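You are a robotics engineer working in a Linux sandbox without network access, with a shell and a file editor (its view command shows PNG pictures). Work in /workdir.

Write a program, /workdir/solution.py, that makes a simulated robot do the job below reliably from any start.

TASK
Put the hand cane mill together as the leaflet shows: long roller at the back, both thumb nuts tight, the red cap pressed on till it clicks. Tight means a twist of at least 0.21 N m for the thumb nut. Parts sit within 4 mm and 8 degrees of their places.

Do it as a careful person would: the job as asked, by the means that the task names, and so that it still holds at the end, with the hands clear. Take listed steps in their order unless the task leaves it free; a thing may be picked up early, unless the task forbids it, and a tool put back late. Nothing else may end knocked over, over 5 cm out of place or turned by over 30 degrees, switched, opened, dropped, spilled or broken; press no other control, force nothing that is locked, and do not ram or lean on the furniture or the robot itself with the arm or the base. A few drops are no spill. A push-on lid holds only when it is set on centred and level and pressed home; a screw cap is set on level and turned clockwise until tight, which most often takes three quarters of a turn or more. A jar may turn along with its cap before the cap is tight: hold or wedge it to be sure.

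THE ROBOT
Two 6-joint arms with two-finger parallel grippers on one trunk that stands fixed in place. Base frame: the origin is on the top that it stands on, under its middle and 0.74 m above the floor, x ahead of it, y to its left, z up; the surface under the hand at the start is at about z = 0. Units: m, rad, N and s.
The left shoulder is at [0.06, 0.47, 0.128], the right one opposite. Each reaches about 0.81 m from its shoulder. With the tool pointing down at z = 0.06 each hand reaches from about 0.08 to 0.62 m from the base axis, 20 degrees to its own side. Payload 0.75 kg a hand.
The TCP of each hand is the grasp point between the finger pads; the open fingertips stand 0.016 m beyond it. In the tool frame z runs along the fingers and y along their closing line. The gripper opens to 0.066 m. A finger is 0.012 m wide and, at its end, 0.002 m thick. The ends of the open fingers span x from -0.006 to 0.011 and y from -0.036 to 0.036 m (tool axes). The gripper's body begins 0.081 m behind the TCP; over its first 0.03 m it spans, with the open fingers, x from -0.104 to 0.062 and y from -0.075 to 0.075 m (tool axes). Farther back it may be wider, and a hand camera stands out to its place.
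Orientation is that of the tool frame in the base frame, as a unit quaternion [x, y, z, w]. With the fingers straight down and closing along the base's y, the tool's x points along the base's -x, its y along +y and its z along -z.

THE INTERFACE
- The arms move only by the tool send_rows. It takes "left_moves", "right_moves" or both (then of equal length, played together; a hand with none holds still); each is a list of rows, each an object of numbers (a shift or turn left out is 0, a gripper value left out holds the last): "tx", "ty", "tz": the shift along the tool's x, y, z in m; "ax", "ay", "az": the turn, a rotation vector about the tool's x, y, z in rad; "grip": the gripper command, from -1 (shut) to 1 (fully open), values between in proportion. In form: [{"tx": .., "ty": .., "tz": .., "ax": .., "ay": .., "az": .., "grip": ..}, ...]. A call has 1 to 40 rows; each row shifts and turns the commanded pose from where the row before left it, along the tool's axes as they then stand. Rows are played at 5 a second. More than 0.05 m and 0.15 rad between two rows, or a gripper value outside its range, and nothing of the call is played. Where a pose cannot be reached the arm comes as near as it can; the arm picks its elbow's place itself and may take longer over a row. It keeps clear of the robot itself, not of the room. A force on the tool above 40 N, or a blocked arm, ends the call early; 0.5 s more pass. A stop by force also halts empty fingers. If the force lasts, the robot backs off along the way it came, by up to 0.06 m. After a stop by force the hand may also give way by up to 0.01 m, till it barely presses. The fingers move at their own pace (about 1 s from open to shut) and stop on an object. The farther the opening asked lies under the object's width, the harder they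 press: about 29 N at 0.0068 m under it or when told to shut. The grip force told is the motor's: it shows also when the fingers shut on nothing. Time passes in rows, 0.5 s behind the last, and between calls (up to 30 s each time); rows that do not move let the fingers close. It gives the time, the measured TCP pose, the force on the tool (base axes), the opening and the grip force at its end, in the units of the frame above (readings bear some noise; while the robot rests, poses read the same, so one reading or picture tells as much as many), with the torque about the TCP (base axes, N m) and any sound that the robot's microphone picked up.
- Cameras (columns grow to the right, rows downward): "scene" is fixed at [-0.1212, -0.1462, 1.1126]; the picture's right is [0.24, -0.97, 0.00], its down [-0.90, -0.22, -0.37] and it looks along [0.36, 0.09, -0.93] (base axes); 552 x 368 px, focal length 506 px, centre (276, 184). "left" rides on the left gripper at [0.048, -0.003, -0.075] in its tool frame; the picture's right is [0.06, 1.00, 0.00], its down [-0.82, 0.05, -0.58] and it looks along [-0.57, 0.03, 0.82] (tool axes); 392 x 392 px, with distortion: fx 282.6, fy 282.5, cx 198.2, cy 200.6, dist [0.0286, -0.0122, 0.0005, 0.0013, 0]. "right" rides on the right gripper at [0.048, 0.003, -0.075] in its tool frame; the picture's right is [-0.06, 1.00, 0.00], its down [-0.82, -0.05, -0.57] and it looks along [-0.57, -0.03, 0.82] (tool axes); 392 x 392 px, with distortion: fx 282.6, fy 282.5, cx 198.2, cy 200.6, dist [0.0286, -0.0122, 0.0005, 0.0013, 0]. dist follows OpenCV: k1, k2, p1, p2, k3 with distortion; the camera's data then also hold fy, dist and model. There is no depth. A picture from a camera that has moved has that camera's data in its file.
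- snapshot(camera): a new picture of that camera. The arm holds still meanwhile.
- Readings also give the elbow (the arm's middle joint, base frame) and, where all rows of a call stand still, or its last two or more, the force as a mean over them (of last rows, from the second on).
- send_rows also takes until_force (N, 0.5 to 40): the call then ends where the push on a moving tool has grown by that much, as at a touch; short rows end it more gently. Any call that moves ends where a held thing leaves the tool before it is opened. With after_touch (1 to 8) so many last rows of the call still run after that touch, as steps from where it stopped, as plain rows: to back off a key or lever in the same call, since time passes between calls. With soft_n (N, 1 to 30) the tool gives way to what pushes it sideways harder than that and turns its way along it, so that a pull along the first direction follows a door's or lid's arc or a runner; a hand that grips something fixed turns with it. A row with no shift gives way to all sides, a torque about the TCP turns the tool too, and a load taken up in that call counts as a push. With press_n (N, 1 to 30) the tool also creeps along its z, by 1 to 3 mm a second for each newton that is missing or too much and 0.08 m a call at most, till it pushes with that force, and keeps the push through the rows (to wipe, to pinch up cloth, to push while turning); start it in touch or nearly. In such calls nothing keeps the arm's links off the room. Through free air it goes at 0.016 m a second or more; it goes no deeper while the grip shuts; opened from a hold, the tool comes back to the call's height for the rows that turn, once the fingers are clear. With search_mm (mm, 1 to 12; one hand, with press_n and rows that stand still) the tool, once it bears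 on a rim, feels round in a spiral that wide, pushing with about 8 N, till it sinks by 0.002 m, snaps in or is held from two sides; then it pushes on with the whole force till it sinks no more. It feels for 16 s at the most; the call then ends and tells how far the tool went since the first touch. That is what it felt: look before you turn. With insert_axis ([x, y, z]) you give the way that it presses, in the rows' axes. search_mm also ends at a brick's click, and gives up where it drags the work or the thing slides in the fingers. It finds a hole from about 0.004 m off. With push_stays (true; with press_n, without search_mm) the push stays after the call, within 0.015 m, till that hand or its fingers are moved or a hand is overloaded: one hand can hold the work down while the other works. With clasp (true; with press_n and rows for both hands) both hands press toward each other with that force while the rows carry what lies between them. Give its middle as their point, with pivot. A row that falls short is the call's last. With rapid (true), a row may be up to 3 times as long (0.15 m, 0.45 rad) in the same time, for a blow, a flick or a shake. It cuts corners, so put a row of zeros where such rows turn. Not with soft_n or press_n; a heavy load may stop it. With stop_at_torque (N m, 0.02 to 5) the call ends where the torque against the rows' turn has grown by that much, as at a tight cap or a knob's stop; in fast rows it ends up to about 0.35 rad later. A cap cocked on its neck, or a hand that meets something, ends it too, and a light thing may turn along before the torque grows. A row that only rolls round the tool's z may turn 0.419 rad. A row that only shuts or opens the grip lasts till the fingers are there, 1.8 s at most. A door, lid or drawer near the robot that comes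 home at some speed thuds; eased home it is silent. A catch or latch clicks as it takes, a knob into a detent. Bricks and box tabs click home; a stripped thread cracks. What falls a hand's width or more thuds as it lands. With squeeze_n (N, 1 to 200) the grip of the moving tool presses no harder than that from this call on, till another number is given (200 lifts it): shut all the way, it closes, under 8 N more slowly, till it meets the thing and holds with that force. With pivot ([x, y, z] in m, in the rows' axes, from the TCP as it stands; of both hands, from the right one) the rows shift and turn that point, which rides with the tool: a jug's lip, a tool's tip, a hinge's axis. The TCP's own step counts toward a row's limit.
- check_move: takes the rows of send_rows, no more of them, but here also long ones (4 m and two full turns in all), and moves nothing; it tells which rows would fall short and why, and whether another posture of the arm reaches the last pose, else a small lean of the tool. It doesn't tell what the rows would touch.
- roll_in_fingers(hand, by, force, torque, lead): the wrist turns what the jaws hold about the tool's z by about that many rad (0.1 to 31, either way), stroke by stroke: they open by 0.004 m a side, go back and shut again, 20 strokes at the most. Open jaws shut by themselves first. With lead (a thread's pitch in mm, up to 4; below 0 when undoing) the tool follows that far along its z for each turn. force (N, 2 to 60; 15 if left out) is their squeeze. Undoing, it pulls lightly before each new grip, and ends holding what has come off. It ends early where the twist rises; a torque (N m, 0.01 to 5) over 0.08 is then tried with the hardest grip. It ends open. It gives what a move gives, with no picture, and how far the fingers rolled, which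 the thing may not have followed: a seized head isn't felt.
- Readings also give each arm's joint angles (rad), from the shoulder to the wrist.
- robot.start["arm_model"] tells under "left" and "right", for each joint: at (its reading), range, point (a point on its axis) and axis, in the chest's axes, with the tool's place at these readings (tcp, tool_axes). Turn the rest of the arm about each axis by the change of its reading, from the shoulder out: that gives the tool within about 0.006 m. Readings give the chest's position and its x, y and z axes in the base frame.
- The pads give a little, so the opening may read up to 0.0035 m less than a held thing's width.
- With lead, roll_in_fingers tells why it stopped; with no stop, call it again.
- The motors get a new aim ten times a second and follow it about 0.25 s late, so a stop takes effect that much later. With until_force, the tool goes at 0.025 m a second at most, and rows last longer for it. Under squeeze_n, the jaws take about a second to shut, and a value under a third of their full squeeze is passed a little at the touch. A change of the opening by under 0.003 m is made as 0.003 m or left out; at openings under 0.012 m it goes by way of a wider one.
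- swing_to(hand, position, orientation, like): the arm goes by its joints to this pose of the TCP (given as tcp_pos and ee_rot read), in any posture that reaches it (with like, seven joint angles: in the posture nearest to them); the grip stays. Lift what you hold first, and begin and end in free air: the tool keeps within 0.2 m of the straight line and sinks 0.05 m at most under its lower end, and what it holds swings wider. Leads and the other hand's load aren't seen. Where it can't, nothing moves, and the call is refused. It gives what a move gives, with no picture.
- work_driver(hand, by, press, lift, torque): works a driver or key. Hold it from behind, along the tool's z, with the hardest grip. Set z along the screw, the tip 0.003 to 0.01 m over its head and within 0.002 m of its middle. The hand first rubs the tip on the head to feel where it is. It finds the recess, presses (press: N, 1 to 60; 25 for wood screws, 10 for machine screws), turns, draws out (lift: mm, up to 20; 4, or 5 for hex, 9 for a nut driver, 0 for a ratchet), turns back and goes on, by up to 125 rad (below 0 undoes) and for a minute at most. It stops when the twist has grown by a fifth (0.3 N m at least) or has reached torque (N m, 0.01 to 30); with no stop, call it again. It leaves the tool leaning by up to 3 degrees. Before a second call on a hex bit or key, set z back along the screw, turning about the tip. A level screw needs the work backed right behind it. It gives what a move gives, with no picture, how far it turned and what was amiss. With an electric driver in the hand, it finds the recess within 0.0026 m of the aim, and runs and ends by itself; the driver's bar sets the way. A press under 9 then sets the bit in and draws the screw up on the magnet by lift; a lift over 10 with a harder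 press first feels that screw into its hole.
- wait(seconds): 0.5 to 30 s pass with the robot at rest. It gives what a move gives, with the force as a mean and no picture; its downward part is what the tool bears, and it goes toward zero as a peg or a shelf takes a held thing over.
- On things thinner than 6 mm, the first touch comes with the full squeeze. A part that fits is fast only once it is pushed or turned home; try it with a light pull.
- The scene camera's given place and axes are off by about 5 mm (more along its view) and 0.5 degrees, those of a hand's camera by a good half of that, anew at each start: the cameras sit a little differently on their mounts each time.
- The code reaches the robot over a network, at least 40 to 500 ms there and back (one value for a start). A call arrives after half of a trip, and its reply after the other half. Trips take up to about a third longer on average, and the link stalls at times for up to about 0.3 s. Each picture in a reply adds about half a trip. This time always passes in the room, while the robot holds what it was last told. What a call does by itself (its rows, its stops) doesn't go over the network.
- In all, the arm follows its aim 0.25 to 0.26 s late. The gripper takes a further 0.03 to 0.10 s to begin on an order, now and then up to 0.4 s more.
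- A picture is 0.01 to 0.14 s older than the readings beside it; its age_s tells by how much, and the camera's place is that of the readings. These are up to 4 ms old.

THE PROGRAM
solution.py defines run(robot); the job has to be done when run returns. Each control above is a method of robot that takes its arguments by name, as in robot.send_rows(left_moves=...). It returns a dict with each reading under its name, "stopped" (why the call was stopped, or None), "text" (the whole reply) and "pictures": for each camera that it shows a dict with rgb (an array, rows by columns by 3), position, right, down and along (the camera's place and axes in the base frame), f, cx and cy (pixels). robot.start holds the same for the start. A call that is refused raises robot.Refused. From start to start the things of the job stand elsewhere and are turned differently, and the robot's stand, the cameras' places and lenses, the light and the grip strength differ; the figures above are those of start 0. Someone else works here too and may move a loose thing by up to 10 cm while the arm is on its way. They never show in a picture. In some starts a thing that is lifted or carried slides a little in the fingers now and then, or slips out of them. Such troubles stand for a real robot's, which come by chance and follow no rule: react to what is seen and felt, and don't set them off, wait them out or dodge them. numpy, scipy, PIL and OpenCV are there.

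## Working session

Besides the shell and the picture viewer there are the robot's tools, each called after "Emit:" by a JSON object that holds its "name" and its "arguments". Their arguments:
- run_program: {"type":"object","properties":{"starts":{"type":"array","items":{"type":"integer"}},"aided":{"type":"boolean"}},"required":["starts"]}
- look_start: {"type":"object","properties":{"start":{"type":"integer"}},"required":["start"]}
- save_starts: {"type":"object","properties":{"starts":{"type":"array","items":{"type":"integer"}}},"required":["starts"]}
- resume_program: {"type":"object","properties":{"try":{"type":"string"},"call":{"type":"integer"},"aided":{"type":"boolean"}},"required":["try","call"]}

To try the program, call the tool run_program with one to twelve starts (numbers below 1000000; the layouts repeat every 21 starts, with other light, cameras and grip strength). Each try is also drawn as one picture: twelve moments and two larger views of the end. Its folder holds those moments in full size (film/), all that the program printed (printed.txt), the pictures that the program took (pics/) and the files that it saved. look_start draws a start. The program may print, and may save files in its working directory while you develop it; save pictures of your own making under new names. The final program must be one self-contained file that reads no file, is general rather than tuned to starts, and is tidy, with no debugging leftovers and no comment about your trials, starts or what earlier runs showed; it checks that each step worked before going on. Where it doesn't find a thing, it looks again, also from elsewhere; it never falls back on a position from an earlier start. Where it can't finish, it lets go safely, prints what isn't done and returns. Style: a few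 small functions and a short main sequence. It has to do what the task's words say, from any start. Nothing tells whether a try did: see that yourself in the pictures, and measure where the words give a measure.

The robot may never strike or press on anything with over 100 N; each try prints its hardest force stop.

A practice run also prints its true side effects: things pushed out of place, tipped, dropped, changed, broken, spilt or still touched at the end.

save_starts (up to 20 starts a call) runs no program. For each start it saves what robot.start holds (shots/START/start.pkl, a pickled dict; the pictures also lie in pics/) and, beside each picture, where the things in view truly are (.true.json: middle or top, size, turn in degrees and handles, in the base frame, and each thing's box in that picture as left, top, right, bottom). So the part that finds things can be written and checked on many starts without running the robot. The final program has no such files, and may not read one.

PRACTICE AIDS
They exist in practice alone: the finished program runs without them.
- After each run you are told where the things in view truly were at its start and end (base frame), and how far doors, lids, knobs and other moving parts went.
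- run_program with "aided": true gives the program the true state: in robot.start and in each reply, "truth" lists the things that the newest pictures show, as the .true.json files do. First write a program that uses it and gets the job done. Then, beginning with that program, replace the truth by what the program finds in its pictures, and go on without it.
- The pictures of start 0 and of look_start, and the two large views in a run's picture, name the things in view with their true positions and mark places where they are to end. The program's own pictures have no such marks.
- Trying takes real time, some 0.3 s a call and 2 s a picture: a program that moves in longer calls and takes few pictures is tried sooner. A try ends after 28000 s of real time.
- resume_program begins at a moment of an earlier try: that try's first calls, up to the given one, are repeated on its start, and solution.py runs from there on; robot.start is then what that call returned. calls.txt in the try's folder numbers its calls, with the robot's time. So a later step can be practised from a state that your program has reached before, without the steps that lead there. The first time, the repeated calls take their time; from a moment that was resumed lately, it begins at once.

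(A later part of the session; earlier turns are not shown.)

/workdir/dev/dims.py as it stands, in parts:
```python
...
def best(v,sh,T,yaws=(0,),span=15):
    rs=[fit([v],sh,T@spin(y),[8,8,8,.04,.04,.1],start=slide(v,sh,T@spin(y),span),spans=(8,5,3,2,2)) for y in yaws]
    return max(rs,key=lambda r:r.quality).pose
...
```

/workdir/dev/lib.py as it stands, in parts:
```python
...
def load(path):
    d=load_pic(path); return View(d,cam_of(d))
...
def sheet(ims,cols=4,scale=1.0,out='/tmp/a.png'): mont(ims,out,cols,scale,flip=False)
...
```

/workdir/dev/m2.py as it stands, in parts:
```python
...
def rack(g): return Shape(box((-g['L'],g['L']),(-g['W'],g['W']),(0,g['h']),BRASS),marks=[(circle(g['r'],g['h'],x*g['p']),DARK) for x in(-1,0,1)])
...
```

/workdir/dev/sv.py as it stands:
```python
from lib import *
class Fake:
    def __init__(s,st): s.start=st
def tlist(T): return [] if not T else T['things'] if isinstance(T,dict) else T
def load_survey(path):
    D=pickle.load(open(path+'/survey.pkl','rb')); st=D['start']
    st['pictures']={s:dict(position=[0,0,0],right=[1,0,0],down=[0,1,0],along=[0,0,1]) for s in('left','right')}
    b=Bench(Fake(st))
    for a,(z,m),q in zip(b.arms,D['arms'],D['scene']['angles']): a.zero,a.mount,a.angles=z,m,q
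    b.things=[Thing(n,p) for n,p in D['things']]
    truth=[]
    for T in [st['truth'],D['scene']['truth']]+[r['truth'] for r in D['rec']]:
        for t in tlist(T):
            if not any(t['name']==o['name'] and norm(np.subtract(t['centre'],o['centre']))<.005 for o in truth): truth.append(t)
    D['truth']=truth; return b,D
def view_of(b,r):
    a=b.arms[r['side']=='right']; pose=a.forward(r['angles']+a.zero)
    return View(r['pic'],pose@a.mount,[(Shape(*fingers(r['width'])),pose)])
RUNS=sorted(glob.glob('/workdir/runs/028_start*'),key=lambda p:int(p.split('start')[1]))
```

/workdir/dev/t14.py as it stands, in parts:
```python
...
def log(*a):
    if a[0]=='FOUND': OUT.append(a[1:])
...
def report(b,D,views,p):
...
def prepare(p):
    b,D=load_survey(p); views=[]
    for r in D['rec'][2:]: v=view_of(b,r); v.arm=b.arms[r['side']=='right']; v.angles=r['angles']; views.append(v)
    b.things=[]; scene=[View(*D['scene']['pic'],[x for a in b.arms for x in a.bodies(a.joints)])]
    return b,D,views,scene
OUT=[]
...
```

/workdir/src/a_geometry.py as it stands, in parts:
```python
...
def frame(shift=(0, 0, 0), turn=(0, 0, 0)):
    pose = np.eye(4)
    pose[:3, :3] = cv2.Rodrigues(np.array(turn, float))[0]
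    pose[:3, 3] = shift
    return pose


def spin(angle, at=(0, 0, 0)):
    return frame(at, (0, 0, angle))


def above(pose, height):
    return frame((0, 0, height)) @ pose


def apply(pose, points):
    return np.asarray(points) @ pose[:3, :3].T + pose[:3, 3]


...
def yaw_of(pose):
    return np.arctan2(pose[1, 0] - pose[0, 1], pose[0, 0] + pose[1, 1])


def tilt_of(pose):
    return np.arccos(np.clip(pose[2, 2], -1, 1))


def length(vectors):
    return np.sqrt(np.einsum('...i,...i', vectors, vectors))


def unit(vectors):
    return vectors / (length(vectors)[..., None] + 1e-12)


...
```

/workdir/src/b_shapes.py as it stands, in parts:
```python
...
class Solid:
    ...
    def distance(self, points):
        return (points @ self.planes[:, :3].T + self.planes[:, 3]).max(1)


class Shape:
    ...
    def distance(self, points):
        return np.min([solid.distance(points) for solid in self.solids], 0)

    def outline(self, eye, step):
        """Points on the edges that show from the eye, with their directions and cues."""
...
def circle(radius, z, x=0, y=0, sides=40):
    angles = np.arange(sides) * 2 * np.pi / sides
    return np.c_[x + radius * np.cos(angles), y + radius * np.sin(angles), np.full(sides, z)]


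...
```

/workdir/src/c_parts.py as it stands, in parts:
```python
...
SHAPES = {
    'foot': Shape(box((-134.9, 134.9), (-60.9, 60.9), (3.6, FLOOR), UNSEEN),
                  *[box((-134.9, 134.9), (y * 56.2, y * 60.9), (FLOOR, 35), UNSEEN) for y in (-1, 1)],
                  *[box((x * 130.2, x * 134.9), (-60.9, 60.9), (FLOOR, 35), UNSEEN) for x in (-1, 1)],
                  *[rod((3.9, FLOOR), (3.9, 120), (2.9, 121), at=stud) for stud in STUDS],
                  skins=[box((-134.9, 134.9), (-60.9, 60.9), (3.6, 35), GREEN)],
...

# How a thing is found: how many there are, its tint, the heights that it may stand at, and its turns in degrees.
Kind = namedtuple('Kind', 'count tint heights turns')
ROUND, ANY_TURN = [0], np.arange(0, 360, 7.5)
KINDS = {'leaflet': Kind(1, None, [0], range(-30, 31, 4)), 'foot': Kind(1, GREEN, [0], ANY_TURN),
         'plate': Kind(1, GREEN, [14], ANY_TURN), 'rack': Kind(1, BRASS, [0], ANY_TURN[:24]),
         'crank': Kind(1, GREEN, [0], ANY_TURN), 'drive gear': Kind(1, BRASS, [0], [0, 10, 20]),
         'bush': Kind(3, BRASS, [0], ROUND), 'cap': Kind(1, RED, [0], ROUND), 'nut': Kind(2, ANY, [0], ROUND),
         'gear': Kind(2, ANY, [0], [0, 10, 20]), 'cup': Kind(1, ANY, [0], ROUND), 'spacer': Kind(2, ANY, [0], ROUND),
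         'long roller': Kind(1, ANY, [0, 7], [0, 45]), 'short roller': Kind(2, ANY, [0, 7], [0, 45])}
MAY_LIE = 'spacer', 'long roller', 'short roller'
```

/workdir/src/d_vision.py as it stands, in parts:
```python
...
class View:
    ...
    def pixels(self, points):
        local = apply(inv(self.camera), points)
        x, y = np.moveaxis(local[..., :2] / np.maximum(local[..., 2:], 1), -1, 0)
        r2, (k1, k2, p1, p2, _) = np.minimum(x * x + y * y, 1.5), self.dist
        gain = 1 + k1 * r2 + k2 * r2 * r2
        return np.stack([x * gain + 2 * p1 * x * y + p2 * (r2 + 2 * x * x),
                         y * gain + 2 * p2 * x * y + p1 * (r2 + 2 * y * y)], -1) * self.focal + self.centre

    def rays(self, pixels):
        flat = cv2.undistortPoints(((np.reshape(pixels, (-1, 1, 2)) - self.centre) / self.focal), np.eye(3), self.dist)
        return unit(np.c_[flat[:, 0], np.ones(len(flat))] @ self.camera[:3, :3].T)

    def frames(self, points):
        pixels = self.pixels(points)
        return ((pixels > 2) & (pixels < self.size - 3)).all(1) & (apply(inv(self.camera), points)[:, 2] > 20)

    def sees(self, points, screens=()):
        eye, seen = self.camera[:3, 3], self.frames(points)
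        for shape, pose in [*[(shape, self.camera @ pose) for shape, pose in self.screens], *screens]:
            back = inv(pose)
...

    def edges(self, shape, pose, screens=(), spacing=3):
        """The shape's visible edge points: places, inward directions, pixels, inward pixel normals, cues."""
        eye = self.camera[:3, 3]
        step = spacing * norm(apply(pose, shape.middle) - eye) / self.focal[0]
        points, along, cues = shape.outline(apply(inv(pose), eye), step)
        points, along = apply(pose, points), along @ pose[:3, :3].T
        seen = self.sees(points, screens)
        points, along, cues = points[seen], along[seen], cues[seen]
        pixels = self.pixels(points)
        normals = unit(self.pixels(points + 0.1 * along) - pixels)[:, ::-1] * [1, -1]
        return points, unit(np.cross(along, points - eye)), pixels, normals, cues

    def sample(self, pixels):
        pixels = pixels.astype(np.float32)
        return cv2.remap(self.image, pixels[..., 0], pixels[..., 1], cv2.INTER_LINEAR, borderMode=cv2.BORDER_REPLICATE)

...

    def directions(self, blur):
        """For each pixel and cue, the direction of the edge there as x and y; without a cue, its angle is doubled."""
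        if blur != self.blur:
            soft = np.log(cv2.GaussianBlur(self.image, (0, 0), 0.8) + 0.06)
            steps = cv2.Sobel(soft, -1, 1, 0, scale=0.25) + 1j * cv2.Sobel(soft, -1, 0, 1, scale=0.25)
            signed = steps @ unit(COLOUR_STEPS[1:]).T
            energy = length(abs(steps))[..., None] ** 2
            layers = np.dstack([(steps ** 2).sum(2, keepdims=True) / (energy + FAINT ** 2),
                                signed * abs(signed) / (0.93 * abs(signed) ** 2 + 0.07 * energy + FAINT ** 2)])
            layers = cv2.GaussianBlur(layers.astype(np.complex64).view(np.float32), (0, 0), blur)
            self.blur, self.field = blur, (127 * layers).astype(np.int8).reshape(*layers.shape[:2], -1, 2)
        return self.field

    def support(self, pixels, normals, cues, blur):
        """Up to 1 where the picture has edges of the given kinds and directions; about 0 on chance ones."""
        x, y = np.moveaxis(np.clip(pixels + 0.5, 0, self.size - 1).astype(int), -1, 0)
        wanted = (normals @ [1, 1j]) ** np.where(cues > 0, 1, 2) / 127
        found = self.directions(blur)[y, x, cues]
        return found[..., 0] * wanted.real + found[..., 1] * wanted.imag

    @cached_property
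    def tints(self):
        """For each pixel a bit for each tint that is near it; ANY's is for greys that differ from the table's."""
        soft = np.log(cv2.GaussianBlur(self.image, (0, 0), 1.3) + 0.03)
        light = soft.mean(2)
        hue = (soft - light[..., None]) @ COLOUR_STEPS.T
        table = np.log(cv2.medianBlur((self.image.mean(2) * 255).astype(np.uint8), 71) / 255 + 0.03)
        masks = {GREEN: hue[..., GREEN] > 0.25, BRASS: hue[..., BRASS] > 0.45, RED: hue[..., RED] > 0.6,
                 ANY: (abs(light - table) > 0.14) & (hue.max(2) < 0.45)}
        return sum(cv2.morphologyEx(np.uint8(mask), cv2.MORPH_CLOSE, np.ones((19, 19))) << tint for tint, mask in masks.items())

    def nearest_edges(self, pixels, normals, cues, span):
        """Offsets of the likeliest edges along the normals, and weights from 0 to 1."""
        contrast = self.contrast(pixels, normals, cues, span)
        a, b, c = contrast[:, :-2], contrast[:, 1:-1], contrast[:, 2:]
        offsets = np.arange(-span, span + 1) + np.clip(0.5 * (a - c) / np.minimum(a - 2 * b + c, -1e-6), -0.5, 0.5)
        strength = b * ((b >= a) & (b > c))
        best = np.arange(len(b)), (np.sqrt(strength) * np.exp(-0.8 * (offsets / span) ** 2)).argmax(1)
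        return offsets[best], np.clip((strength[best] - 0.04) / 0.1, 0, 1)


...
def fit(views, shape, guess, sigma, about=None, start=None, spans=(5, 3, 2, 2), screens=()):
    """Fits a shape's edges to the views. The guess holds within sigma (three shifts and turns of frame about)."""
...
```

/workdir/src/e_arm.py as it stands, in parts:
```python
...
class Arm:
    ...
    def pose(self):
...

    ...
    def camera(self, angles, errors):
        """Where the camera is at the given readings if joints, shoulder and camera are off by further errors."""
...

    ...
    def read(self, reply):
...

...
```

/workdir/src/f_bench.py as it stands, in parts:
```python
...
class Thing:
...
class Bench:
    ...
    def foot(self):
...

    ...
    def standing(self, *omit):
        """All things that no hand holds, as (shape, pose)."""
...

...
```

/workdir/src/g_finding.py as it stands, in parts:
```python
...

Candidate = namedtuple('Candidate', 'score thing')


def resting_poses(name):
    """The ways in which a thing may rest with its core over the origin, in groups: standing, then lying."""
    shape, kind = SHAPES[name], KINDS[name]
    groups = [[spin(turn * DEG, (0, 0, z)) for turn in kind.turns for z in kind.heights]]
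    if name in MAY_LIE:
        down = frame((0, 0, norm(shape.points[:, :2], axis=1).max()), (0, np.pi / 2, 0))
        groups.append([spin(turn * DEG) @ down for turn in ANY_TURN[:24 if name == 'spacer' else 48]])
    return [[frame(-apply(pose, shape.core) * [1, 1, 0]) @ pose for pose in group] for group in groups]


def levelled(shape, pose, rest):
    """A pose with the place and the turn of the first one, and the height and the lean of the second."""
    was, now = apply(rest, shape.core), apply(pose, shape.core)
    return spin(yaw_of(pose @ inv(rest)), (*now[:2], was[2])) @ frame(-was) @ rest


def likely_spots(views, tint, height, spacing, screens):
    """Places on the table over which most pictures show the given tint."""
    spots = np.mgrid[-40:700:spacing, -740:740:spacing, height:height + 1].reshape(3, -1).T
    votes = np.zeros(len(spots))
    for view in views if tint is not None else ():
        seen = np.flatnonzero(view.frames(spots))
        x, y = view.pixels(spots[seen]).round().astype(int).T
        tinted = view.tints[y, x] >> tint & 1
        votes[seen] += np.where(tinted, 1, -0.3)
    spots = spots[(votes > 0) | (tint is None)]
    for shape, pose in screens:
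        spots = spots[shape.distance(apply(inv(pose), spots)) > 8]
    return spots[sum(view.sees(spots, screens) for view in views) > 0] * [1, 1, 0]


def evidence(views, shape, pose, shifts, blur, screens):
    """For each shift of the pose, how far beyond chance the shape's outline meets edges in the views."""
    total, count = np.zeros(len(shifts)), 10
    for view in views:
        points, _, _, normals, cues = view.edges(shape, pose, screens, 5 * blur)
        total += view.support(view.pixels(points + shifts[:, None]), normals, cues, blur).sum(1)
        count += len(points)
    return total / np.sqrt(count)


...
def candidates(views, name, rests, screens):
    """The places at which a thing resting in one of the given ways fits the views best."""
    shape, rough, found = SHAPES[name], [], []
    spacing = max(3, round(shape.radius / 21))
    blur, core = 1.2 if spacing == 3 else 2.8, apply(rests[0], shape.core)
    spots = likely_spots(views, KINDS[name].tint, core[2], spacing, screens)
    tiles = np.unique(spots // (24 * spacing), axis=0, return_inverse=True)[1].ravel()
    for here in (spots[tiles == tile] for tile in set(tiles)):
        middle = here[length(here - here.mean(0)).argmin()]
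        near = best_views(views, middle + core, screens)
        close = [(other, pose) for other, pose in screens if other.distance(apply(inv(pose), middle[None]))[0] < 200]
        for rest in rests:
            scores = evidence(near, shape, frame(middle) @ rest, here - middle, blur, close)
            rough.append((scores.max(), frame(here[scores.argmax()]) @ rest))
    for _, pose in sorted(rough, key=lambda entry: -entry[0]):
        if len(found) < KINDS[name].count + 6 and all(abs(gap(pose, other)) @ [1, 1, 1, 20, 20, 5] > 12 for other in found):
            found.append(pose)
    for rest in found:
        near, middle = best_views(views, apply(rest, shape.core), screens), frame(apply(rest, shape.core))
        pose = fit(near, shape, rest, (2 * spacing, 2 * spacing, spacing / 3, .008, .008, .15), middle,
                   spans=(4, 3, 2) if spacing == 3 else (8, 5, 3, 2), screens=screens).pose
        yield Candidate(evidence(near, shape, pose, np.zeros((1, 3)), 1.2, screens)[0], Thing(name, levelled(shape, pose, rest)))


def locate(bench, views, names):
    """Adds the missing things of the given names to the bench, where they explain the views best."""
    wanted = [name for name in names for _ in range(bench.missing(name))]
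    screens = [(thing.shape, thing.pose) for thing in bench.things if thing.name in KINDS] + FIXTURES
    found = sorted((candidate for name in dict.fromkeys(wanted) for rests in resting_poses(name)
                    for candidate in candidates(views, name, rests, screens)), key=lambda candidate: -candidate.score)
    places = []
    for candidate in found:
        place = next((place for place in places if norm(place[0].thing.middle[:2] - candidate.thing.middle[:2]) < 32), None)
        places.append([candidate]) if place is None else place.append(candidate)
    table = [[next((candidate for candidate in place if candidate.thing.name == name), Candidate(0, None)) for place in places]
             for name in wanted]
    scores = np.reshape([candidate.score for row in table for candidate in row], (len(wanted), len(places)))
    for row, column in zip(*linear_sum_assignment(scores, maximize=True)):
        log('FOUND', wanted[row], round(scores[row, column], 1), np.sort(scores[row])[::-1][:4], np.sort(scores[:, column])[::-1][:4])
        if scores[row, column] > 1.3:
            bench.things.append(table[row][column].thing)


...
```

View /tmp/a.png

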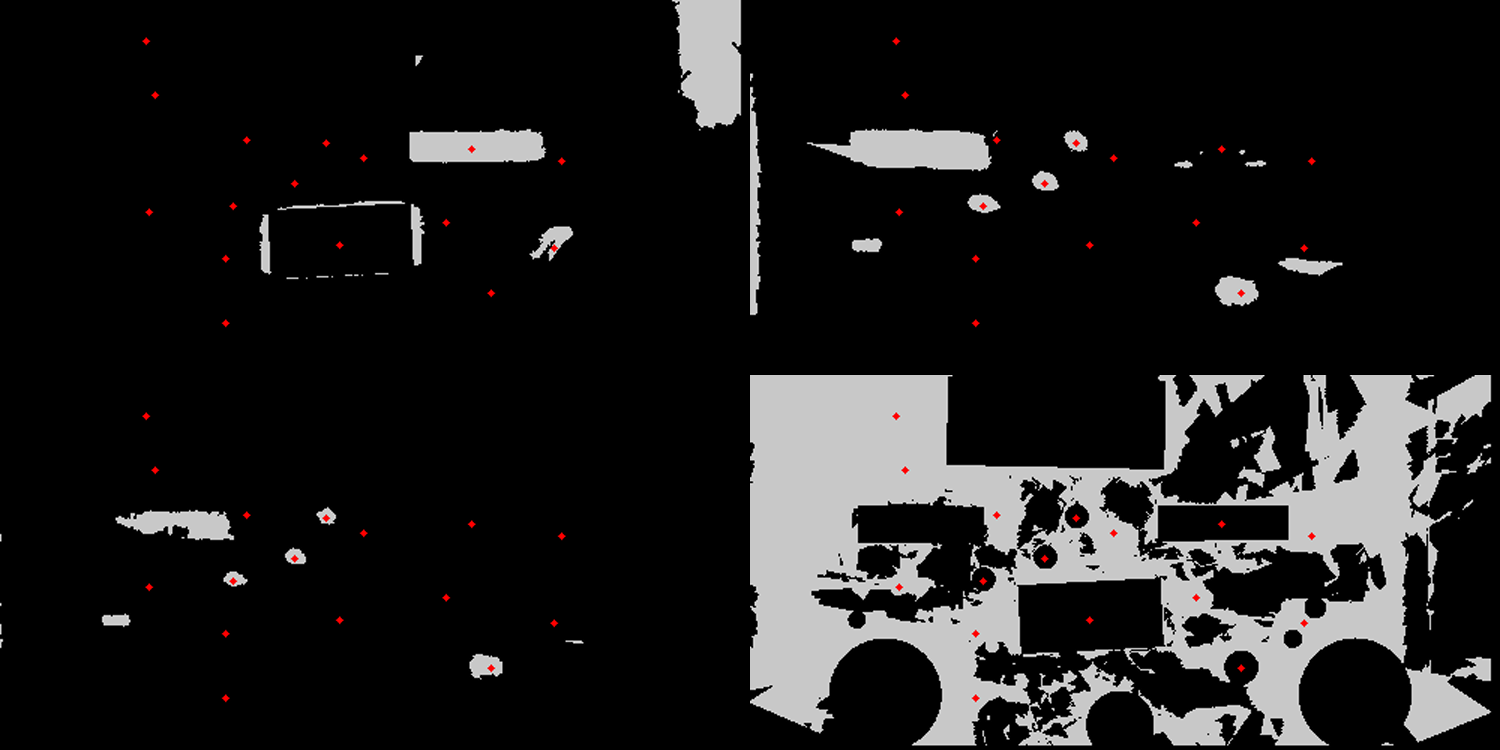

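```bash
cd /workdir/dev && cat > t19.py <<'E'
from t14 import *
ims=[]
for p in RUNS:
    b,D,views,scene=prepare(p); T,C=pickle.load(open(p+'/stage.pkl','rb'))
    for v,c in zip(views,C): v.camera=c
    b.things=[Thing(n,P) for n,P in T]; screens=b.standing()+FIXTURES
    TT=[(n,P) for n,P in map(truth_pose,D['truth']) if P is not None and KINDS[n].tint==ANY]
    off=b.foot.pose@inv([P for n,P in map(truth_pose,D['truth']) if n=='foot'][0])
    cores=np.array([apply(off@P,SHAPES[n].core) for n,P in TT])
    spots=np.mgrid[-40:700:6,-740:740:6,25:26].reshape(3,-1).T; allp=np.r_[cores,spots]; o=p[-7:]
    seen=[v.sees(allp,screens) for v in views]
    for thr in (0.07,0.1,0.14):
        yes=np.zeros(len(allp)); n=np.zeros(len(allp))
        for v,s in zip(views,seen):
            soft=np.log(cv2.GaussianBlur(v.image,(0,0),1.3)+0.03).mean(2)
            g=np.hypot(cv2.Sobel(soft,-1,1,0,scale=.25),cv2.Sobel(soft,-1,0,1,scale=.25))
            m=cv2.dilate(cv2.morphologyEx(np.uint8(g>thr),cv2.MORPH_CLOSE,np.ones((19,19))),np.ones((5,5)))
            x,y=v.pixels(allp[s]).round().astype(int).T; yes[s]+=m[y,x]; n[s]+=1
        f=yes/np.maximum(n,1); k=len(cores); sp=spots[f[k:]>0.55]
        o+=f' | {thr} tiles {len(np.unique(sp//72,axis=0))} n{len(sp)} '+' '.join(f'{TT[i][0][:2]}{yes[i]:.0f}/{n[i]:.0f}' for i in range(k) if f[i]<0.75)
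        if thr==0.1:
            im=np.zeros((125,250,3),np.uint8); im[((700-spots[:,0])/6).astype(int).clip(0,124),((740-spots[:,1])/6).astype(int)]=(f[k:,None]*255*np.where(f[k:,None]>.55,1,[1,.3,.3])).astype(np.uint8)
            for c in cores: cv2.circle(im,(int((740-c[1])/6),int((700-c[0])/6)),1,(0,0,255),-1)
            ims.append(im)
    print(o,'minviews',n[:k].min())
sheet(ims,3,2)
E
OMP_NUM_THREADS=1 python3 t19.py
```

```text
_start0 | 0.07 tiles 189 n10166  | 0.1 tiles 186 n8681 sp9/13 | 0.14 tiles 173 n7309 lo4/8 sp7/13 sp4/7 minviews 7.0
_start1 | 0.07 tiles 195 n10915  | 0.1 tiles 190 n9520 lo4/6 sp8/11 | 0.14 tiles 184 n8221 lo2/6 sh5/7 sp2/11 minviews 6.0
_start3 | 0.07 tiles 181 n8890 sh3/5 sh1/6 | 0.1 tiles 173 n7754 lo4/6 sh2/5 sh1/6 | 0.14 tiles 166 n6584 lo3/6 sh2/5 sh1/6 sp3/5 sp4/6 minviews 3.0
_start5 | 0.07 tiles 183 n9741 lo2/5 | 0.1 tiles 175 n8667 lo2/5 sp4/6 | 0.14 tiles 169 n7714 lo2/5 sp1/6 minviews 5.0
_start7 | 0.07 tiles 177 n8098 sh4/8 | 0.1 tiles 167 n7221 sh4/6 sh4/8 | 0.14 tiles 158 n6329 sh4/6 sh4/8 sp4/8 minviews 5.0
_start8 | 0.07 tiles 189 n11099  | 0.1 tiles 185 n9970 lo5/8 sh11/15 sp9/17 | 0.14 tiles 179 n8872 lo4/8 sh10/15 sp4/13 sp4/17 minviews 8.0
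start10 | 0.07 tiles 182 n8098 sh5/7 sp9/13 | 0.1 tiles 174 n7136 sh4/7 sp8/13 | 0.14 tiles 165 n6292 sh2/7 sp4/7 sp5/13 minviews 5.0
start13 | 0.07 tiles 189 n9307  | 0.1 tiles 184 n7721 sh5/8 sp7/13 | 0.14 tiles 174 n6316 lo5/7 sh5/8 sp2/13 sp3/5 minviews 5.0
start17 | 0.07 tiles 171 n7981 sp4/7 | 0.1 tiles 165 n6978 sh5/8 sp3/7 | 0.14 tiles 157 n5935 sh4/8 sp2/7 minviews 3.0
start18 | 0.07 tiles 177 n9099 lo4/6 sh1/3 sp7/10 | 0.1 tiles 167 n7642 lo4/6 sh1/3 sp5/10 sp3/10 | 0.14 tiles 161 n6422 lo3/6 sh6/10 sh1/3 sp1/10 sp2/10 minviews 3.0
start19 | 0.07 tiles 181 n9912 lo1/4 | 0.1 tiles 174 n8907 lo1/4 sh5/7 | 0.14 tiles 169 n7706 lo1/4 sh5/7 sp2/5 sp3/5 minviews 4.0
start20 | 0.07 tiles 180 n9189 lo5/9 sh2/5 sh8/15 sp3/10 | 0.1 tiles 174 n8001 lo5/9 sh2/5 sh8/15 sp2/10 | 0.14 tiles 169 n6617 lo3/9 sh2/5 sh8/15 sp6/10 sp2/10 minviews 5.0
```

View /tmp/a.png

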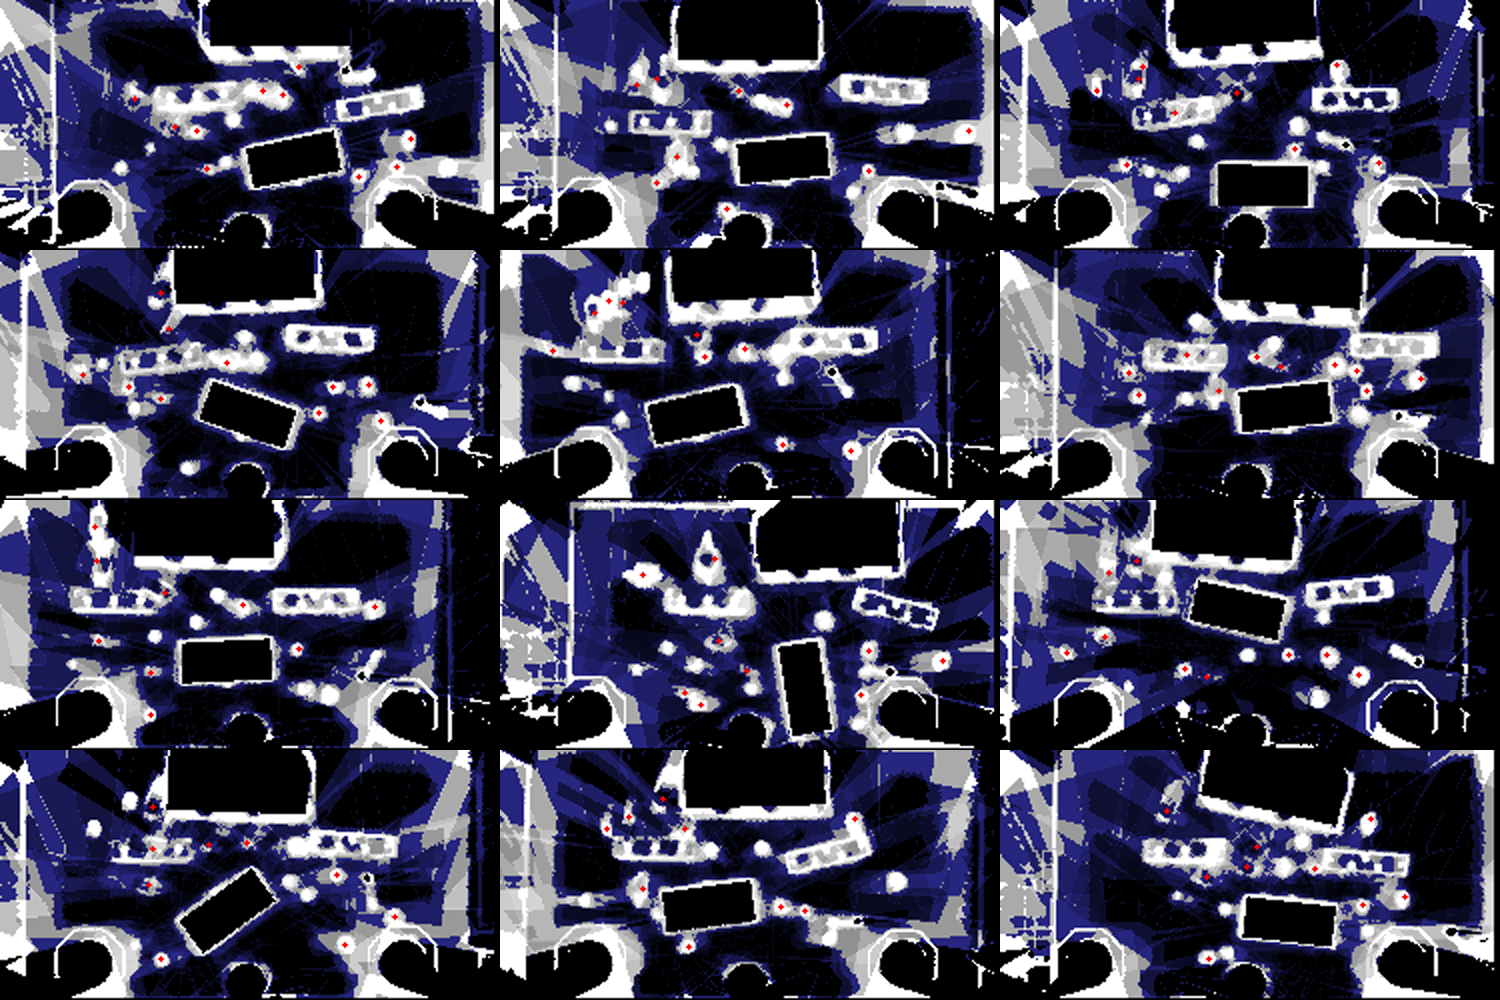

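```bash
cd /workdir && python3 - <<'E'
p='src/d_vision.py'; s=open(p).read()
old=s[s.index("    @cached_property\n    def tints"):s.index("    def nearest_edges")]
new='''    @cached_property
    def tints(self):
        """For each of the tints, the pixels that have it, with small holes filled."""
        soft = np.log(cv2.GaussianBlur(self.image, (0, 0), 1.3) + 0.03)
        return {tint: cv2.morphologyEx(np.uint8(soft @ COLOUR_STEPS[tint] > least), cv2.MORPH_CLOSE, np.ones((19, 19)))
                for tint, least in ((GREEN, 0.25), (BRASS, 0.45), (RED, 0.9))}

'''
s=s.replace(old,new)
open(p,'w').write(s)

p='src/g_finding.py'; s=open(p).read()
old=s[s.index("def resting_poses"):s.index("def levelled")]
new='''def resting_poses(name, lying):
    """The ways in which a thing may stand or lie with its core over the origin."""
    shape, kind = SHAPES[name], KINDS[name]
    poses = [spin(turn * DEG, (0, 0, z)) for turn in kind.turns for z in kind.heights]
    if lying:
        down = frame((0, 0, norm(shape.points[:, :2], axis=1).max()), (0, np.pi / 2, 0))
        poses = [spin(turn * DEG) @ down for turn in range(0, 180 if name == 'spacer' else 360, 15)]
    return [frame(-apply(pose, shape.core) * [1, 1, 0]) @ pose for pose in poses]


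'''
s=s.replace(old,new)
old=s[s.index("def likely_spots"):s.index("def evidence")]
new='''def likely_spots(views, tint, height, spacing, screens):
    """Free places on the table that show in a picture, in the given tint if there is one."""
    spots = np.mgrid[-40:700:spacing, -740:740:spacing, height:height + 1].reshape(3, -1).T
    if tint != ANY:
        votes = np.zeros(len(spots))
        for view in views:
            seen = view.frames(spots)
            x, y = view.pixels(spots[seen]).round().astype(int).T
            votes[seen] += np.where(view.tints[tint][y, x], 1, -0.3)
        spots = spots[votes > 0]
    for shape, pose in screens:
        spots = spots[shape.distance(apply(inv(pose), spots)) > 8]
    return spots[sum(view.sees(spots, screens) for view in views) > 0] * [1, 1, 0]


'''
s=s.replace(old,new)
s=s.replace('''    spacing = max(3, round(shape.radius / 21))
    blur, core = 1.2 if spacing == 3 else 2.8, apply(rests[0], shape.core)
''','''    spacing, core = max(SPACING, round(shape.radius / 21)), apply(rests[0], shape.core)
''')
s=s.replace("here - middle, blur, close)","here - middle, BLUR, close)")
s=s.replace("spots // (24 * spacing)","spots // (TILE * spacing)")
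s=s.replace("spans=(4, 3, 2) if spacing == 3 else (8, 5, 3, 2)","spans=(min(8, spacing), 4, 3, 2)")
s=s.replace("def locate(bench, views, names):","def locate(bench, views, names, least=2, lying=False):")
s=s.replace("""    found = sorted((candidate for name in dict.fromkeys(wanted) for rests in resting_poses(name)
                    for candidate in candidates(views, name, rests, screens)), key=lambda candidate: -candidate.score)""",
"""    found = sorted((candidate for name in dict.fromkeys(wanted) for down in {False, lying and name in MAY_LIE}
                    for candidate in candidates(views, name, resting_poses(name, down), screens)),
                   key=lambda candidate: -candidate.score)""")
s=s.replace("if scores[row, column] > 1.3:","if scores[row, column] > least:")
s=s.replace("Candidate = namedtuple(","SPACING, BLUR, TILE = 5, 2.2, 20\nCandidate = namedtuple(")
open(p,'w').write(s)
p='src/c_parts.py'; s=open(p).read()
s=s.replace("Kind(1, None, [0], range","Kind(1, ANY, [0], range")
open(p,'w').write(s)
E
cd dev; cat > t20.py <<'E'
from t14 import *
import t14
for p in [RUNS[i] for i in map(int,sys.argv[1:])]:
    b,D,views,scene=prepare(p); T,C=pickle.load(open(p+'/stage.pkl','rb')); t14.OUT[:]=[0,0]
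    for v,c in zip(views,C): v.camera=c
    b.things=[Thing(n,P) for n,P in T]; t0=time.time()
    locate(b,views,list(KINDS),0); report(b,D,views,p); print(round(time.time()-t0),flush=True)
E
export OMP_NUM_THREADS=1 OPENBLAS_NUM_THREADS=1; (python3 t20.py 0 1 2 3 4 5 > /tmp/o1 2>&1 &  python3 t20.py 6 7 8 9 10 11 > /tmp/o2 2>&1; wait); cat /tmp/o1 /tmp/o2
```

```text
_start0 20 err [2.1 4.8] [4.6 2.2]  Z long roller MISSING gear[ 410. -113.    0.] MISSING short roller[376. -56.  22.] MISSING gear[ 274. -500.    0.] | nu9.0/4.3/9.0 nu8.2/4.3/8.2 ge1.8/0.8/1.8 ge1.1/0.8/1.1 cu4.8/5.2/2.4 sp3.0/2.4/3.2 sp7.5/2.4/7.5 lo6.3/5.7/5.2 sh2.6/2.6/2.6 sh6.6/2.6/6.6
48
_start1 20 err [2.4 0.7] [0.6 0.8]  MISSING long roller[461. 318.  22.] MISSING short roller[225. 257.  22.] | nu9.1/3.9/9.1 nu3.3/3.9/3.3 ge4.1/2.3/4.4 ge3.2/2.3/3.9 cu6.8/6.3/2.8 sp7.2/2.8/7.2 sp7.1/2.8/7.1 lo2.3/2.3/2.1 sh6.7/2.1/6.7 sh2.5/2.1/2.5
48
_start3 20 err [ 0.9 -0.1] [1.1 0.7]  MISSING short roller[466. 276.  22.] MISSING gear[ 502. -273.    0.] | nu9.2/4.0/9.2 nu6.9/4.0/6.9 ge2.3/1.5/2.3 ge4.4/1.5/4.4 cu6.0/6.0/0.0 sp7.8/2.7/7.8 sp4.8/2.7/4.8 lo7.3/6.8/6.7 sh6.8/2.6/6.8 sh2.6/2.6/2.6
42
_start5 20 err [ 4.2 -1.2] [1.3 0.7]  MISSING short roller[316.  73.  22.] MISSING gear[ 294. -365.    0.] MISSING nut[ 207. -216.    0.] | nu8.2/3.3/8.2 nu3.6/3.3/3.6 ge5.0/2.2/5.0 ge2.4/2.2/2.4 cu6.8/6.1/0.0 sp6.2/2.2/6.2 sp5.3/2.2/5.3 lo6.9/6.9/6.4 sh8.6/1.6/8.6 sh1.5/1.6/1.5
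43
_start7 20 err [1.7 0.5] [0.7 0.7]  MISSING short roller[508. 407.  22.] MISSING gear[  97. -315.    0.] MISSING spacer[545. 380.  10.] MISSING spacer[394. 582.   0.] | nu8.0/4.0/8.0 nu7.1/4.0/7.1 ge1.8/1.4/1.8 ge5.7/1.4/5.7 cu5.8/4.6/0.0 sp2.7/1.8/2.7 sp2.3/1.8/2.3 lo7.8/6.2/6.9 sh6.2/4.2/6.2 sh4.2/4.2/4.2
44
_start8 20 err [-1.8  0.1] [0.3 0.4]  Z short roller MISSING short roller[277.  40.  22.] MISSING spacer[ 351. -100.    0.] | nu7.9/4.4/7.9 nu9.7/4.4/9.7 ge4.5/2.0/4.5 ge6.1/2.0/6.1 cu6.8/5.8/0.0 sp6.4/3.1/6.4 sp3.1/3.1/3.1 lo7.1/7.1/6.5 sh8.5/3.0/8.5 sh3.0/3.0/3.0
45
start10 20 err [ 0.7 -1.5] [1.3 0.7]  MISSING long roller[534. 494.  22.] MISSING short roller[620. 500.  22.] MISSING short roller[420. 247.   0.] | nu7.8/3.8/7.8 nu6.3/3.8/6.3 ge5.4/2.0/5.4 ge5.5/2.0/5.5 cu6.5/5.5/0.0 sp7.0/2.4/7.0 sp6.2/2.4/6.2 lo5.9/1.8/6.1 sh2.0/2.6/2.0 sh2.7/2.6/2.8
49
start13 20 err [ 2.7 -2.6] [0.7 0.6]  MISSING long roller[524.  50.  22.] MISSING short roller[521. 308.  22.] MISSING gear[ 216. -587.    0.] | nu7.8/3.8/7.8 nu7.4/3.8/7.4 ge1.7/1.1/1.7 ge6.1/1.1/6.1 cu5.4/5.0/2.8 sp5.0/2.6/5.0 sp4.3/2.6/4.3 lo3.7/3.7/0.0 sh7.2/2.6/7.2 sh2.7/2.6/2.7
44
start17 20 err [-3.8  0.9] [2.4 1.1]  Z short roller MISSING spacer[239. 535.   0.] | nu8.5/4.3/8.5 nu8.5/4.3/8.5 ge6.4/1.6/6.4 ge5.3/1.6/5.3 cu6.8/5.4/0.0 sp5.1/1.9/5.1 sp2.1/1.9/2.1 lo6.4/6.4/6.1 sh8.1/6.1/8.1 sh6.4/6.1/6.4
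40
start18 20 err [4.5 2.9] [2.3 1.5]  Z short roller | nu9.2/4.2/9.2 nu7.8/4.2/7.8 ge5.2/2.0/5.2 ge4.9/2.0/4.9 cu8.1/5.6/2.6 sp6.6/2.2/6.6 sp4.5/2.2/4.5 lo7.8/5.5/6.8 sh7.8/5.9/7.8 sh5.9/5.9/5.9
42
start19 20 err [ 4.3 -5.4] [4.4 1.7]  MISSING long roller[547. 264.   0.] MISSING short roller[271. 273.  22.] MISSING gear[ 498. -315.    0.] | nu6.9/3.5/6.9 nu6.6/3.5/6.6 ge6.6/2.1/6.6 ge2.2/2.1/2.2 cu7.1/5.0/0.0 sp5.8/2.4/5.8 sp5.7/2.4/5.7 lo2.8/5.7/0.0 sh6.3/2.3/6.3 sh6.6/2.3/6.6
45
start20 20 err [2.6 1.4] [1.6 1. ]  Z long roller MISSING gear[ 487. -375.    0.] MISSING spacer[ 341. -205.    0.] MISSING spacer[410. -36.   0.] | nu7.9/3.7/7.9 nu7.3/3.7/7.3 ge5.6/0.9/5.6 ge1.2/0.9/1.2 cu6.3/5.6/2.8 sp2.6/1.9/2.6 sp2.2/1.9/2.2 lo8.5/6.6/7.2 sh6.8/6.8/6.8 sh7.3/6.8/7.3
45
```

```bash
cd /workdir && python3 - <<'E'
p='src/d_vision.py'; s=open(p).read()
s=s.replace('''            layers = cv2.GaussianBlur(layers.astype(np.complex64).view(np.float32), (0, 0), blur)
''','''            layers = cv2.GaussianBlur((layers * self.free[..., None]).astype(np.complex64).view(np.float32), (0, 0), blur)
            layers[[0, -1]] = layers[:, [0, -1]] = 0
''')
s=s.replace('''    def directions(self, blur):''','''    @cached_property
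    def free(self):
        """1 at the pixels that are well clear of the robot's parts, else 0."""
        pixels = np.mgrid[:self.size[1]:2, :self.size[0]:2][::-1].transpose(1, 2, 0) + 0.5
        shown = self.sees(self.camera[:3, 3] + 2000 * self.rays(pixels.clip(3, self.size - 4))).reshape(pixels.shape[:2])
        return cv2.erode(cv2.resize(np.uint8(shown), self.size), np.ones((7, 7)))

    def directions(self, blur):''')
s=s.replace("soft @ COLOUR_STEPS[tint] > least), cv2","soft @ COLOUR_STEPS[tint] > least) * self.free, cv2")
open(p,'w').write(s)

p='src/g_finding.py'; s=open(p).read()
old=s[s.index("SPACING, BLUR"):s.index("def locate(")]
new='''Candidate = namedtuple('Candidate', 'score thing')


def resting_poses(name, lying):
    """The ways in which a thing may stand or lie with its core over the origin."""
    shape, kind = SHAPES[name], KINDS[name]
    poses = [spin(turn * DEG, (0, 0, kind.height)) for turn in kind.turns]
    if lying:
        down = frame((0, 0, norm(shape.points[:, :2], axis=1).max()), (0, np.pi / 2, 0))
        poses = [spin(turn * DEG) @ down for turn in range(0, 180 if name == 'spacer' else 360, 15)]
    return [frame(-apply(pose, shape.core) * [1, 1, 0]) @ pose for pose in poses]


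def levelled(shape, pose, rest):
    """A pose with the place and the turn of the first one, and the height and the lean of the second."""
    was, now = apply(rest, shape.core), apply(pose, shape.core)
    return spin(yaw_of(pose @ inv(rest)), (*now[:2], was[2])) @ frame(-was) @ rest


def racked(pose, screens):
    """The pose, raised to the floor of the rack's holes if it stands in the rack."""
    inside = any(shape is SHAPES['rack'] and shape.distance((inv(place) @ pose)[None, :3, 3])[0] < 1 for shape, place in screens)
    return above(pose, RACK_FLOOR * (inside and tilt_of(pose) < 1))


def likely_spots(views, tint, height, spacing, screens):
    """Places on the table that known things don't take up and that show the given tint, if there is one."""
    spots = np.mgrid[-40:700:spacing, -740:740:spacing, height:height + 1].reshape(3, -1).T
    if tint != ANY:
        votes = np.zeros(len(spots))
        for view in views:
            seen = view.frames(spots)
            x, y = view.pixels(spots[seen]).round().astype(int).T
            votes[seen] += np.where(view.tints[tint][y, x], 1, -0.5 * view.free[y, x])
        spots = spots[votes > 0]
    for shape, pose in screens:
        local = apply(inv(pose), spots)
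        near = np.flatnonzero(length(local - shape.middle) < shape.radius + 12)
        spots = np.delete(spots, near[shape.distance(local[near]) < 12], 0)
    return spots * [1, 1, 0]


def best_views(views, points, screens):
    """Those views that show most of the points from near by."""
    merits = [view.sees(points, screens).mean() / norm(view.camera[:3, 3] - points[0]) for view in views]
    return [views[i] for i in np.argsort(merits)[::-1][:5] if merits[i] > 0]


def rough_places(views, shape, rests, spots, spacing):
    """For each patch of the spots and each way of resting, the best score and its pose."""
    patches = np.unique(spots // (22 * spacing), axis=0, return_inverse=True)[1].ravel()
    for here in (spots[patches == patch] for patch in set(patches)):
        middle, blur = here.mean(0), min(2.8, 0.4 * spacing)
        near = best_views(views, here[::len(here) // 8 + 1] + apply(rests[0], shape.core), ())
        for rest in rests if near else ():
            scores, count = 0, 10
            for view in near:
                points, _, normals, cues = view.outline(shape, frame(middle) @ rest, 5 * blur)
                scores += view.support(view.pixels(points + (here - middle)[:, None]), normals, cues, blur).sum(1)
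                count += len(points)
            yield scores.max() / np.sqrt(count), frame(here[scores.argmax()]) @ rest


def evidence(views, shape, pose, screens):
    """How far beyond chance the shape's outline meets edges in the views."""
    support = [view.support(*view.edges(shape, pose, screens, 6)[2:], 1.2) for view in views]
    return sum(map(np.sum, support)) / np.sqrt(10 + sum(map(len, support)))


def candidates(views, name, lying, screens):
    """The places at which a thing, standing or lying, fits the views best."""
    shape, rests, found = SHAPES[name], resting_poses(name, lying), []
    spacing = max(5 if lying else 3, round(shape.radius / 21))
    spots = likely_spots(views, KINDS[name].tint, apply(rests[0], shape.core)[2], spacing, screens)
    for _, pose in sorted(rough_places(views, shape, rests, spots, spacing), key=lambda entry: -entry[0]):
        if len(found) < KINDS[name].count + 10 and all(abs(gap(pose, other)) @ [1, 1, 1, 20, 20, 5] > 12 for other in found):
            found.append(pose)
    for rest in (racked(pose, screens) for pose in found):
        core = apply(rest, shape.core)
        near = best_views(views, core + circle(20, 0, sides=6), screens)
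        pose = fit(near, shape, rest, (2 * spacing, 2 * spacing, spacing / 3, .008, .008, .15), frame(core),
                   spans=(min(8, spacing + 2), 4, 3, 2), screens=screens).pose
        yield Candidate(evidence(near, shape, pose, screens), Thing(name, levelled(shape, pose, rest)))


'''
s=s.replace(old,new)
s=s.replace("candidates(views, name, resting_poses(name, down), screens)","candidates(views, name, down, screens)")
open(p,'w').write(s)

p='src/d_vision.py'; s=open(p).read()
old=s[s.index("    def edges(self"):s.index("    def sample(")]
new='''    def outline(self, shape, pose, spacing):
        """The shape's edge points, so many pixels apart: places, inward directions, inward pixel normals, cues."""
        eye = self.camera[:3, 3]
        points, along, cues = shape.outline(apply(inv(pose), eye), spacing * norm(apply(pose, shape.middle) - eye) / self.focal[0])
        points, along = apply(pose, points), along @ pose[:3, :3].T
        normals = unit(self.pixels(points + 0.1 * along) - self.pixels(points))[:, ::-1] * [1, -1]
        return points, unit(np.cross(along, points - eye)), normals, cues

    def edges(self, shape, pose, screens=(), spacing=3):
        """The part of the outline that shows: places, inward directions, pixels, inward pixel normals, cues."""
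        points, inward, normals, cues = self.outline(shape, pose, spacing)
        seen = self.sees(points, screens)
        return points[seen], inward[seen], self.pixels(points[seen]), normals[seen], cues[seen]

'''
s=s.replace(old,new)
open(p,'w').write(s)

p='src/c_parts.py'; s=open(p).read()
old=s[s.index("# How a thing is found"):]
new='''# How a thing is found: how many there are, its tint, the height that it stands at, and its turns in degrees.
Kind = namedtuple('Kind', 'count tint height turns')
ROUND, ANY_TURN = [0], np.arange(0, 360, 7.5)
KINDS = {'leaflet': Kind(1, ANY, 0, range(-30, 31, 4)), 'foot': Kind(1, GREEN, 0, ANY_TURN),
         'plate': Kind(1, GREEN, 14, ANY_TURN), 'rack': Kind(1, BRASS, 0, ANY_TURN[:24]),
         'crank': Kind(1, GREEN, 0, ANY_TURN), 'drive gear': Kind(1, BRASS, 0, [0, 10, 20]),
         'bush': Kind(3, BRASS, 0, ROUND), 'cap': Kind(1, RED, 0, ROUND), 'nut': Kind(2, ANY, 0, ROUND),
         'gear': Kind(2, ANY, 0, [0, 10, 20]), 'cup': Kind(1, ANY, 0, ROUND), 'spacer': Kind(2, ANY, 0, ROUND),
         'long roller': Kind(1, ANY, 0, ROUND), 'short roller': Kind(2, ANY, 0, ROUND)}
MAY_LIE = 'spacer', 'long roller', 'short roller'
RACK_FLOOR = 7
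'''
s=s.replace(old,new)
open(p,'w').write(s)
E
cd dev; export OMP_NUM_THREADS=1 OPENBLAS_NUM_THREADS=1; (python3 t20.py 0 1 2 3 4 5 > /tmp/o1 2>&1 &  python3 t20.py 6 7 8 9 10 11 > /tmp/o2 2>&1; wait); cat /tmp/o1 /tmp/o2
```

```text
_start0 20 err [2.7 4.6] [4.5 1.5]  MISSING short roller[376. -56.  22.] | nu8.9/4.5/8.9 nu9.6/4.5/9.6 ge4.5/1.7/4.5 ge3.9/1.7/4.0 cu6.6/6.1/3.3 sp7.0/2.8/7.0 sp3.4/2.8/3.4 lo7.2/5.5/6.3 sh6.1/2.5/6.1 sh2.5/2.5/2.5
55
_start1 20 err [2.5 0.8] [0.6 0.8]  MISSING long roller[461. 318.  22.] MISSING short roller[225. 257.  22.] MISSING gear[ 306. -666.    0.] | nu9.7/3.9/9.7 nu9.2/3.9/9.2 ge4.5/2.6/4.5 ge3.0/2.6/3.0 cu7.5/5.8/3.6 sp7.9/3.2/7.9 sp6.9/3.2/6.9 lo2.5/2.6/2.2 sh3.1/2.2/3.1 sh6.6/2.2/6.6
53
_start3 20 err [ 0.9 -0.2] [1.1 0.7]  MISSING short roller[466. 276.  22.] | nu9.7/4.2/9.7 nu8.3/4.2/8.3 ge4.8/2.2/4.8 ge2.9/2.2/3.8 cu6.3/6.3/0.0 sp7.3/3.2/7.3 sp4.6/3.2/4.6 lo8.0/7.0/6.7 sh7.0/3.0/7.0 sh2.6/3.0/2.6
53
_start5 20 err [ 4.1 -1.2] [1.4 0.6]  MISSING short roller[316.  73.  22.] | nu8.7/4.5/8.7 nu8.4/4.5/8.4 ge5.8/3.0/5.8 ge5.3/3.0/5.3 cu7.1/6.0/2.7 sp5.0/2.7/5.0 sp5.8/2.7/5.8 lo6.8/6.8/6.5 sh2.3/2.8/2.3 sh8.7/2.8/8.7
48
_start7 20 err [1.7 0.6] [0.8 0.6]  MISSING short roller[508. 407.  22.] MISSING spacer[545. 380.  10.] MISSING spacer[394. 582.   0.] | nu7.7/5.1/7.7 nu9.2/5.1/9.2 ge4.3/2.4/4.3 ge5.3/2.4/5.3 cu6.8/4.3/3.5 sp2.9/2.1/2.9 sp2.2/2.1/2.2 lo7.4/6.6/7.0 sh6.7/3.1/6.7 sh2.9/3.1/2.9
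48
_start8 20 err [-1.6 -0.1] [0.8 0.6]  MISSING short roller[277.  40.  22.] | nu8.6/4.6/8.6 nu10.5/4.6/10.5 ge6.9/2.4/6.9 ge4.5/2.4/4.6 cu7.4/6.3/3.9 sp6.1/3.0/6.1 sp3.0/3.0/3.0 lo6.3/6.3/5.3 sh9.5/3.5/9.5 sh3.5/3.5/3.5
46
start10 20 err [ 0.8 -1.5] [1.3 0.7]  MISSING long roller[534. 494.  22.] MISSING short roller[620. 500.  22.] | nu8.3/4.0/8.3 nu8.0/4.0/8.0 ge5.9/2.5/5.9 ge6.2/2.5/6.2 cu6.9/5.9/0.0 sp6.1/2.8/6.1 sp8.2/2.8/8.2 lo2.7/2.7/2.3 sh6.3/2.5/6.3 sh2.6/2.5/3.0
55
start13 20 err [ 2.7 -2.8] [0.8 0.7]  MISSING long roller[524.  50.  22.] MISSING short roller[521. 308.  22.] MISSING spacer[184.  -1.   0.] | nu8.3/4.7/8.3 nu7.9/4.7/7.9 ge6.6/1.9/6.6 ge3.2/1.9/4.1 cu6.1/5.6/4.1 sp3.0/2.9/3.0 sp4.4/2.9/4.4 lo3.4/3.4/2.6 sh2.3/2.6/2.3 sh7.4/2.6/7.4
50
start17 20 err [-3.7  1. ] [2.4 1.1]  MISSING spacer[239. 535.   0.] | nu8.9/4.9/8.9 nu9.3/4.9/9.3 ge6.8/1.8/6.8 ge5.6/1.8/5.6 cu7.3/6.3/0.0 sp2.9/2.5/2.9 sp5.7/2.5/5.7 lo6.9/6.9/6.7 sh8.6/6.7/8.6 sh7.1/6.7/7.1
51
start18 20 err [4.5 2.8] [2.3 1.5]  | nu9.3/4.6/9.3 nu8.8/4.6/8.8 ge5.3/2.3/5.3 ge5.0/2.3/5.0 cu8.7/5.7/2.8 sp6.9/2.6/6.9 sp5.5/2.6/5.5 lo8.3/8.3/7.4 sh9.0/5.9/9.0 sh5.9/5.9/5.9
50
start19 20 err [ 4.4 -5.8] [4.7 2. ]  MISSING short roller[271. 273.  22.] | nu7.8/4.1/7.8 nu7.5/4.1/7.5 ge3.9/2.2/4.1 ge7.4/2.2/7.4 cu8.0/5.2/1.9 sp6.1/2.8/6.1 sp5.1/2.8/5.1 lo6.8/5.8/6.5 sh3.2/3.2/3.2 sh6.1/3.2/6.1
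49
start20 20 err [2.7 1.4] [1.6 1. ]  MISSING spacer[410. -36.   0.] | nu9.0/4.4/9.0 nu7.8/4.4/7.8 ge5.6/1.5/5.6 ge3.9/1.5/3.9 cu6.6/6.2/2.8 sp5.6/2.5/5.6 sp2.6/2.5/2.6 lo8.5/7.0/7.8 sh7.4/7.0/7.4 sh7.0/7.0/7.0
46
```

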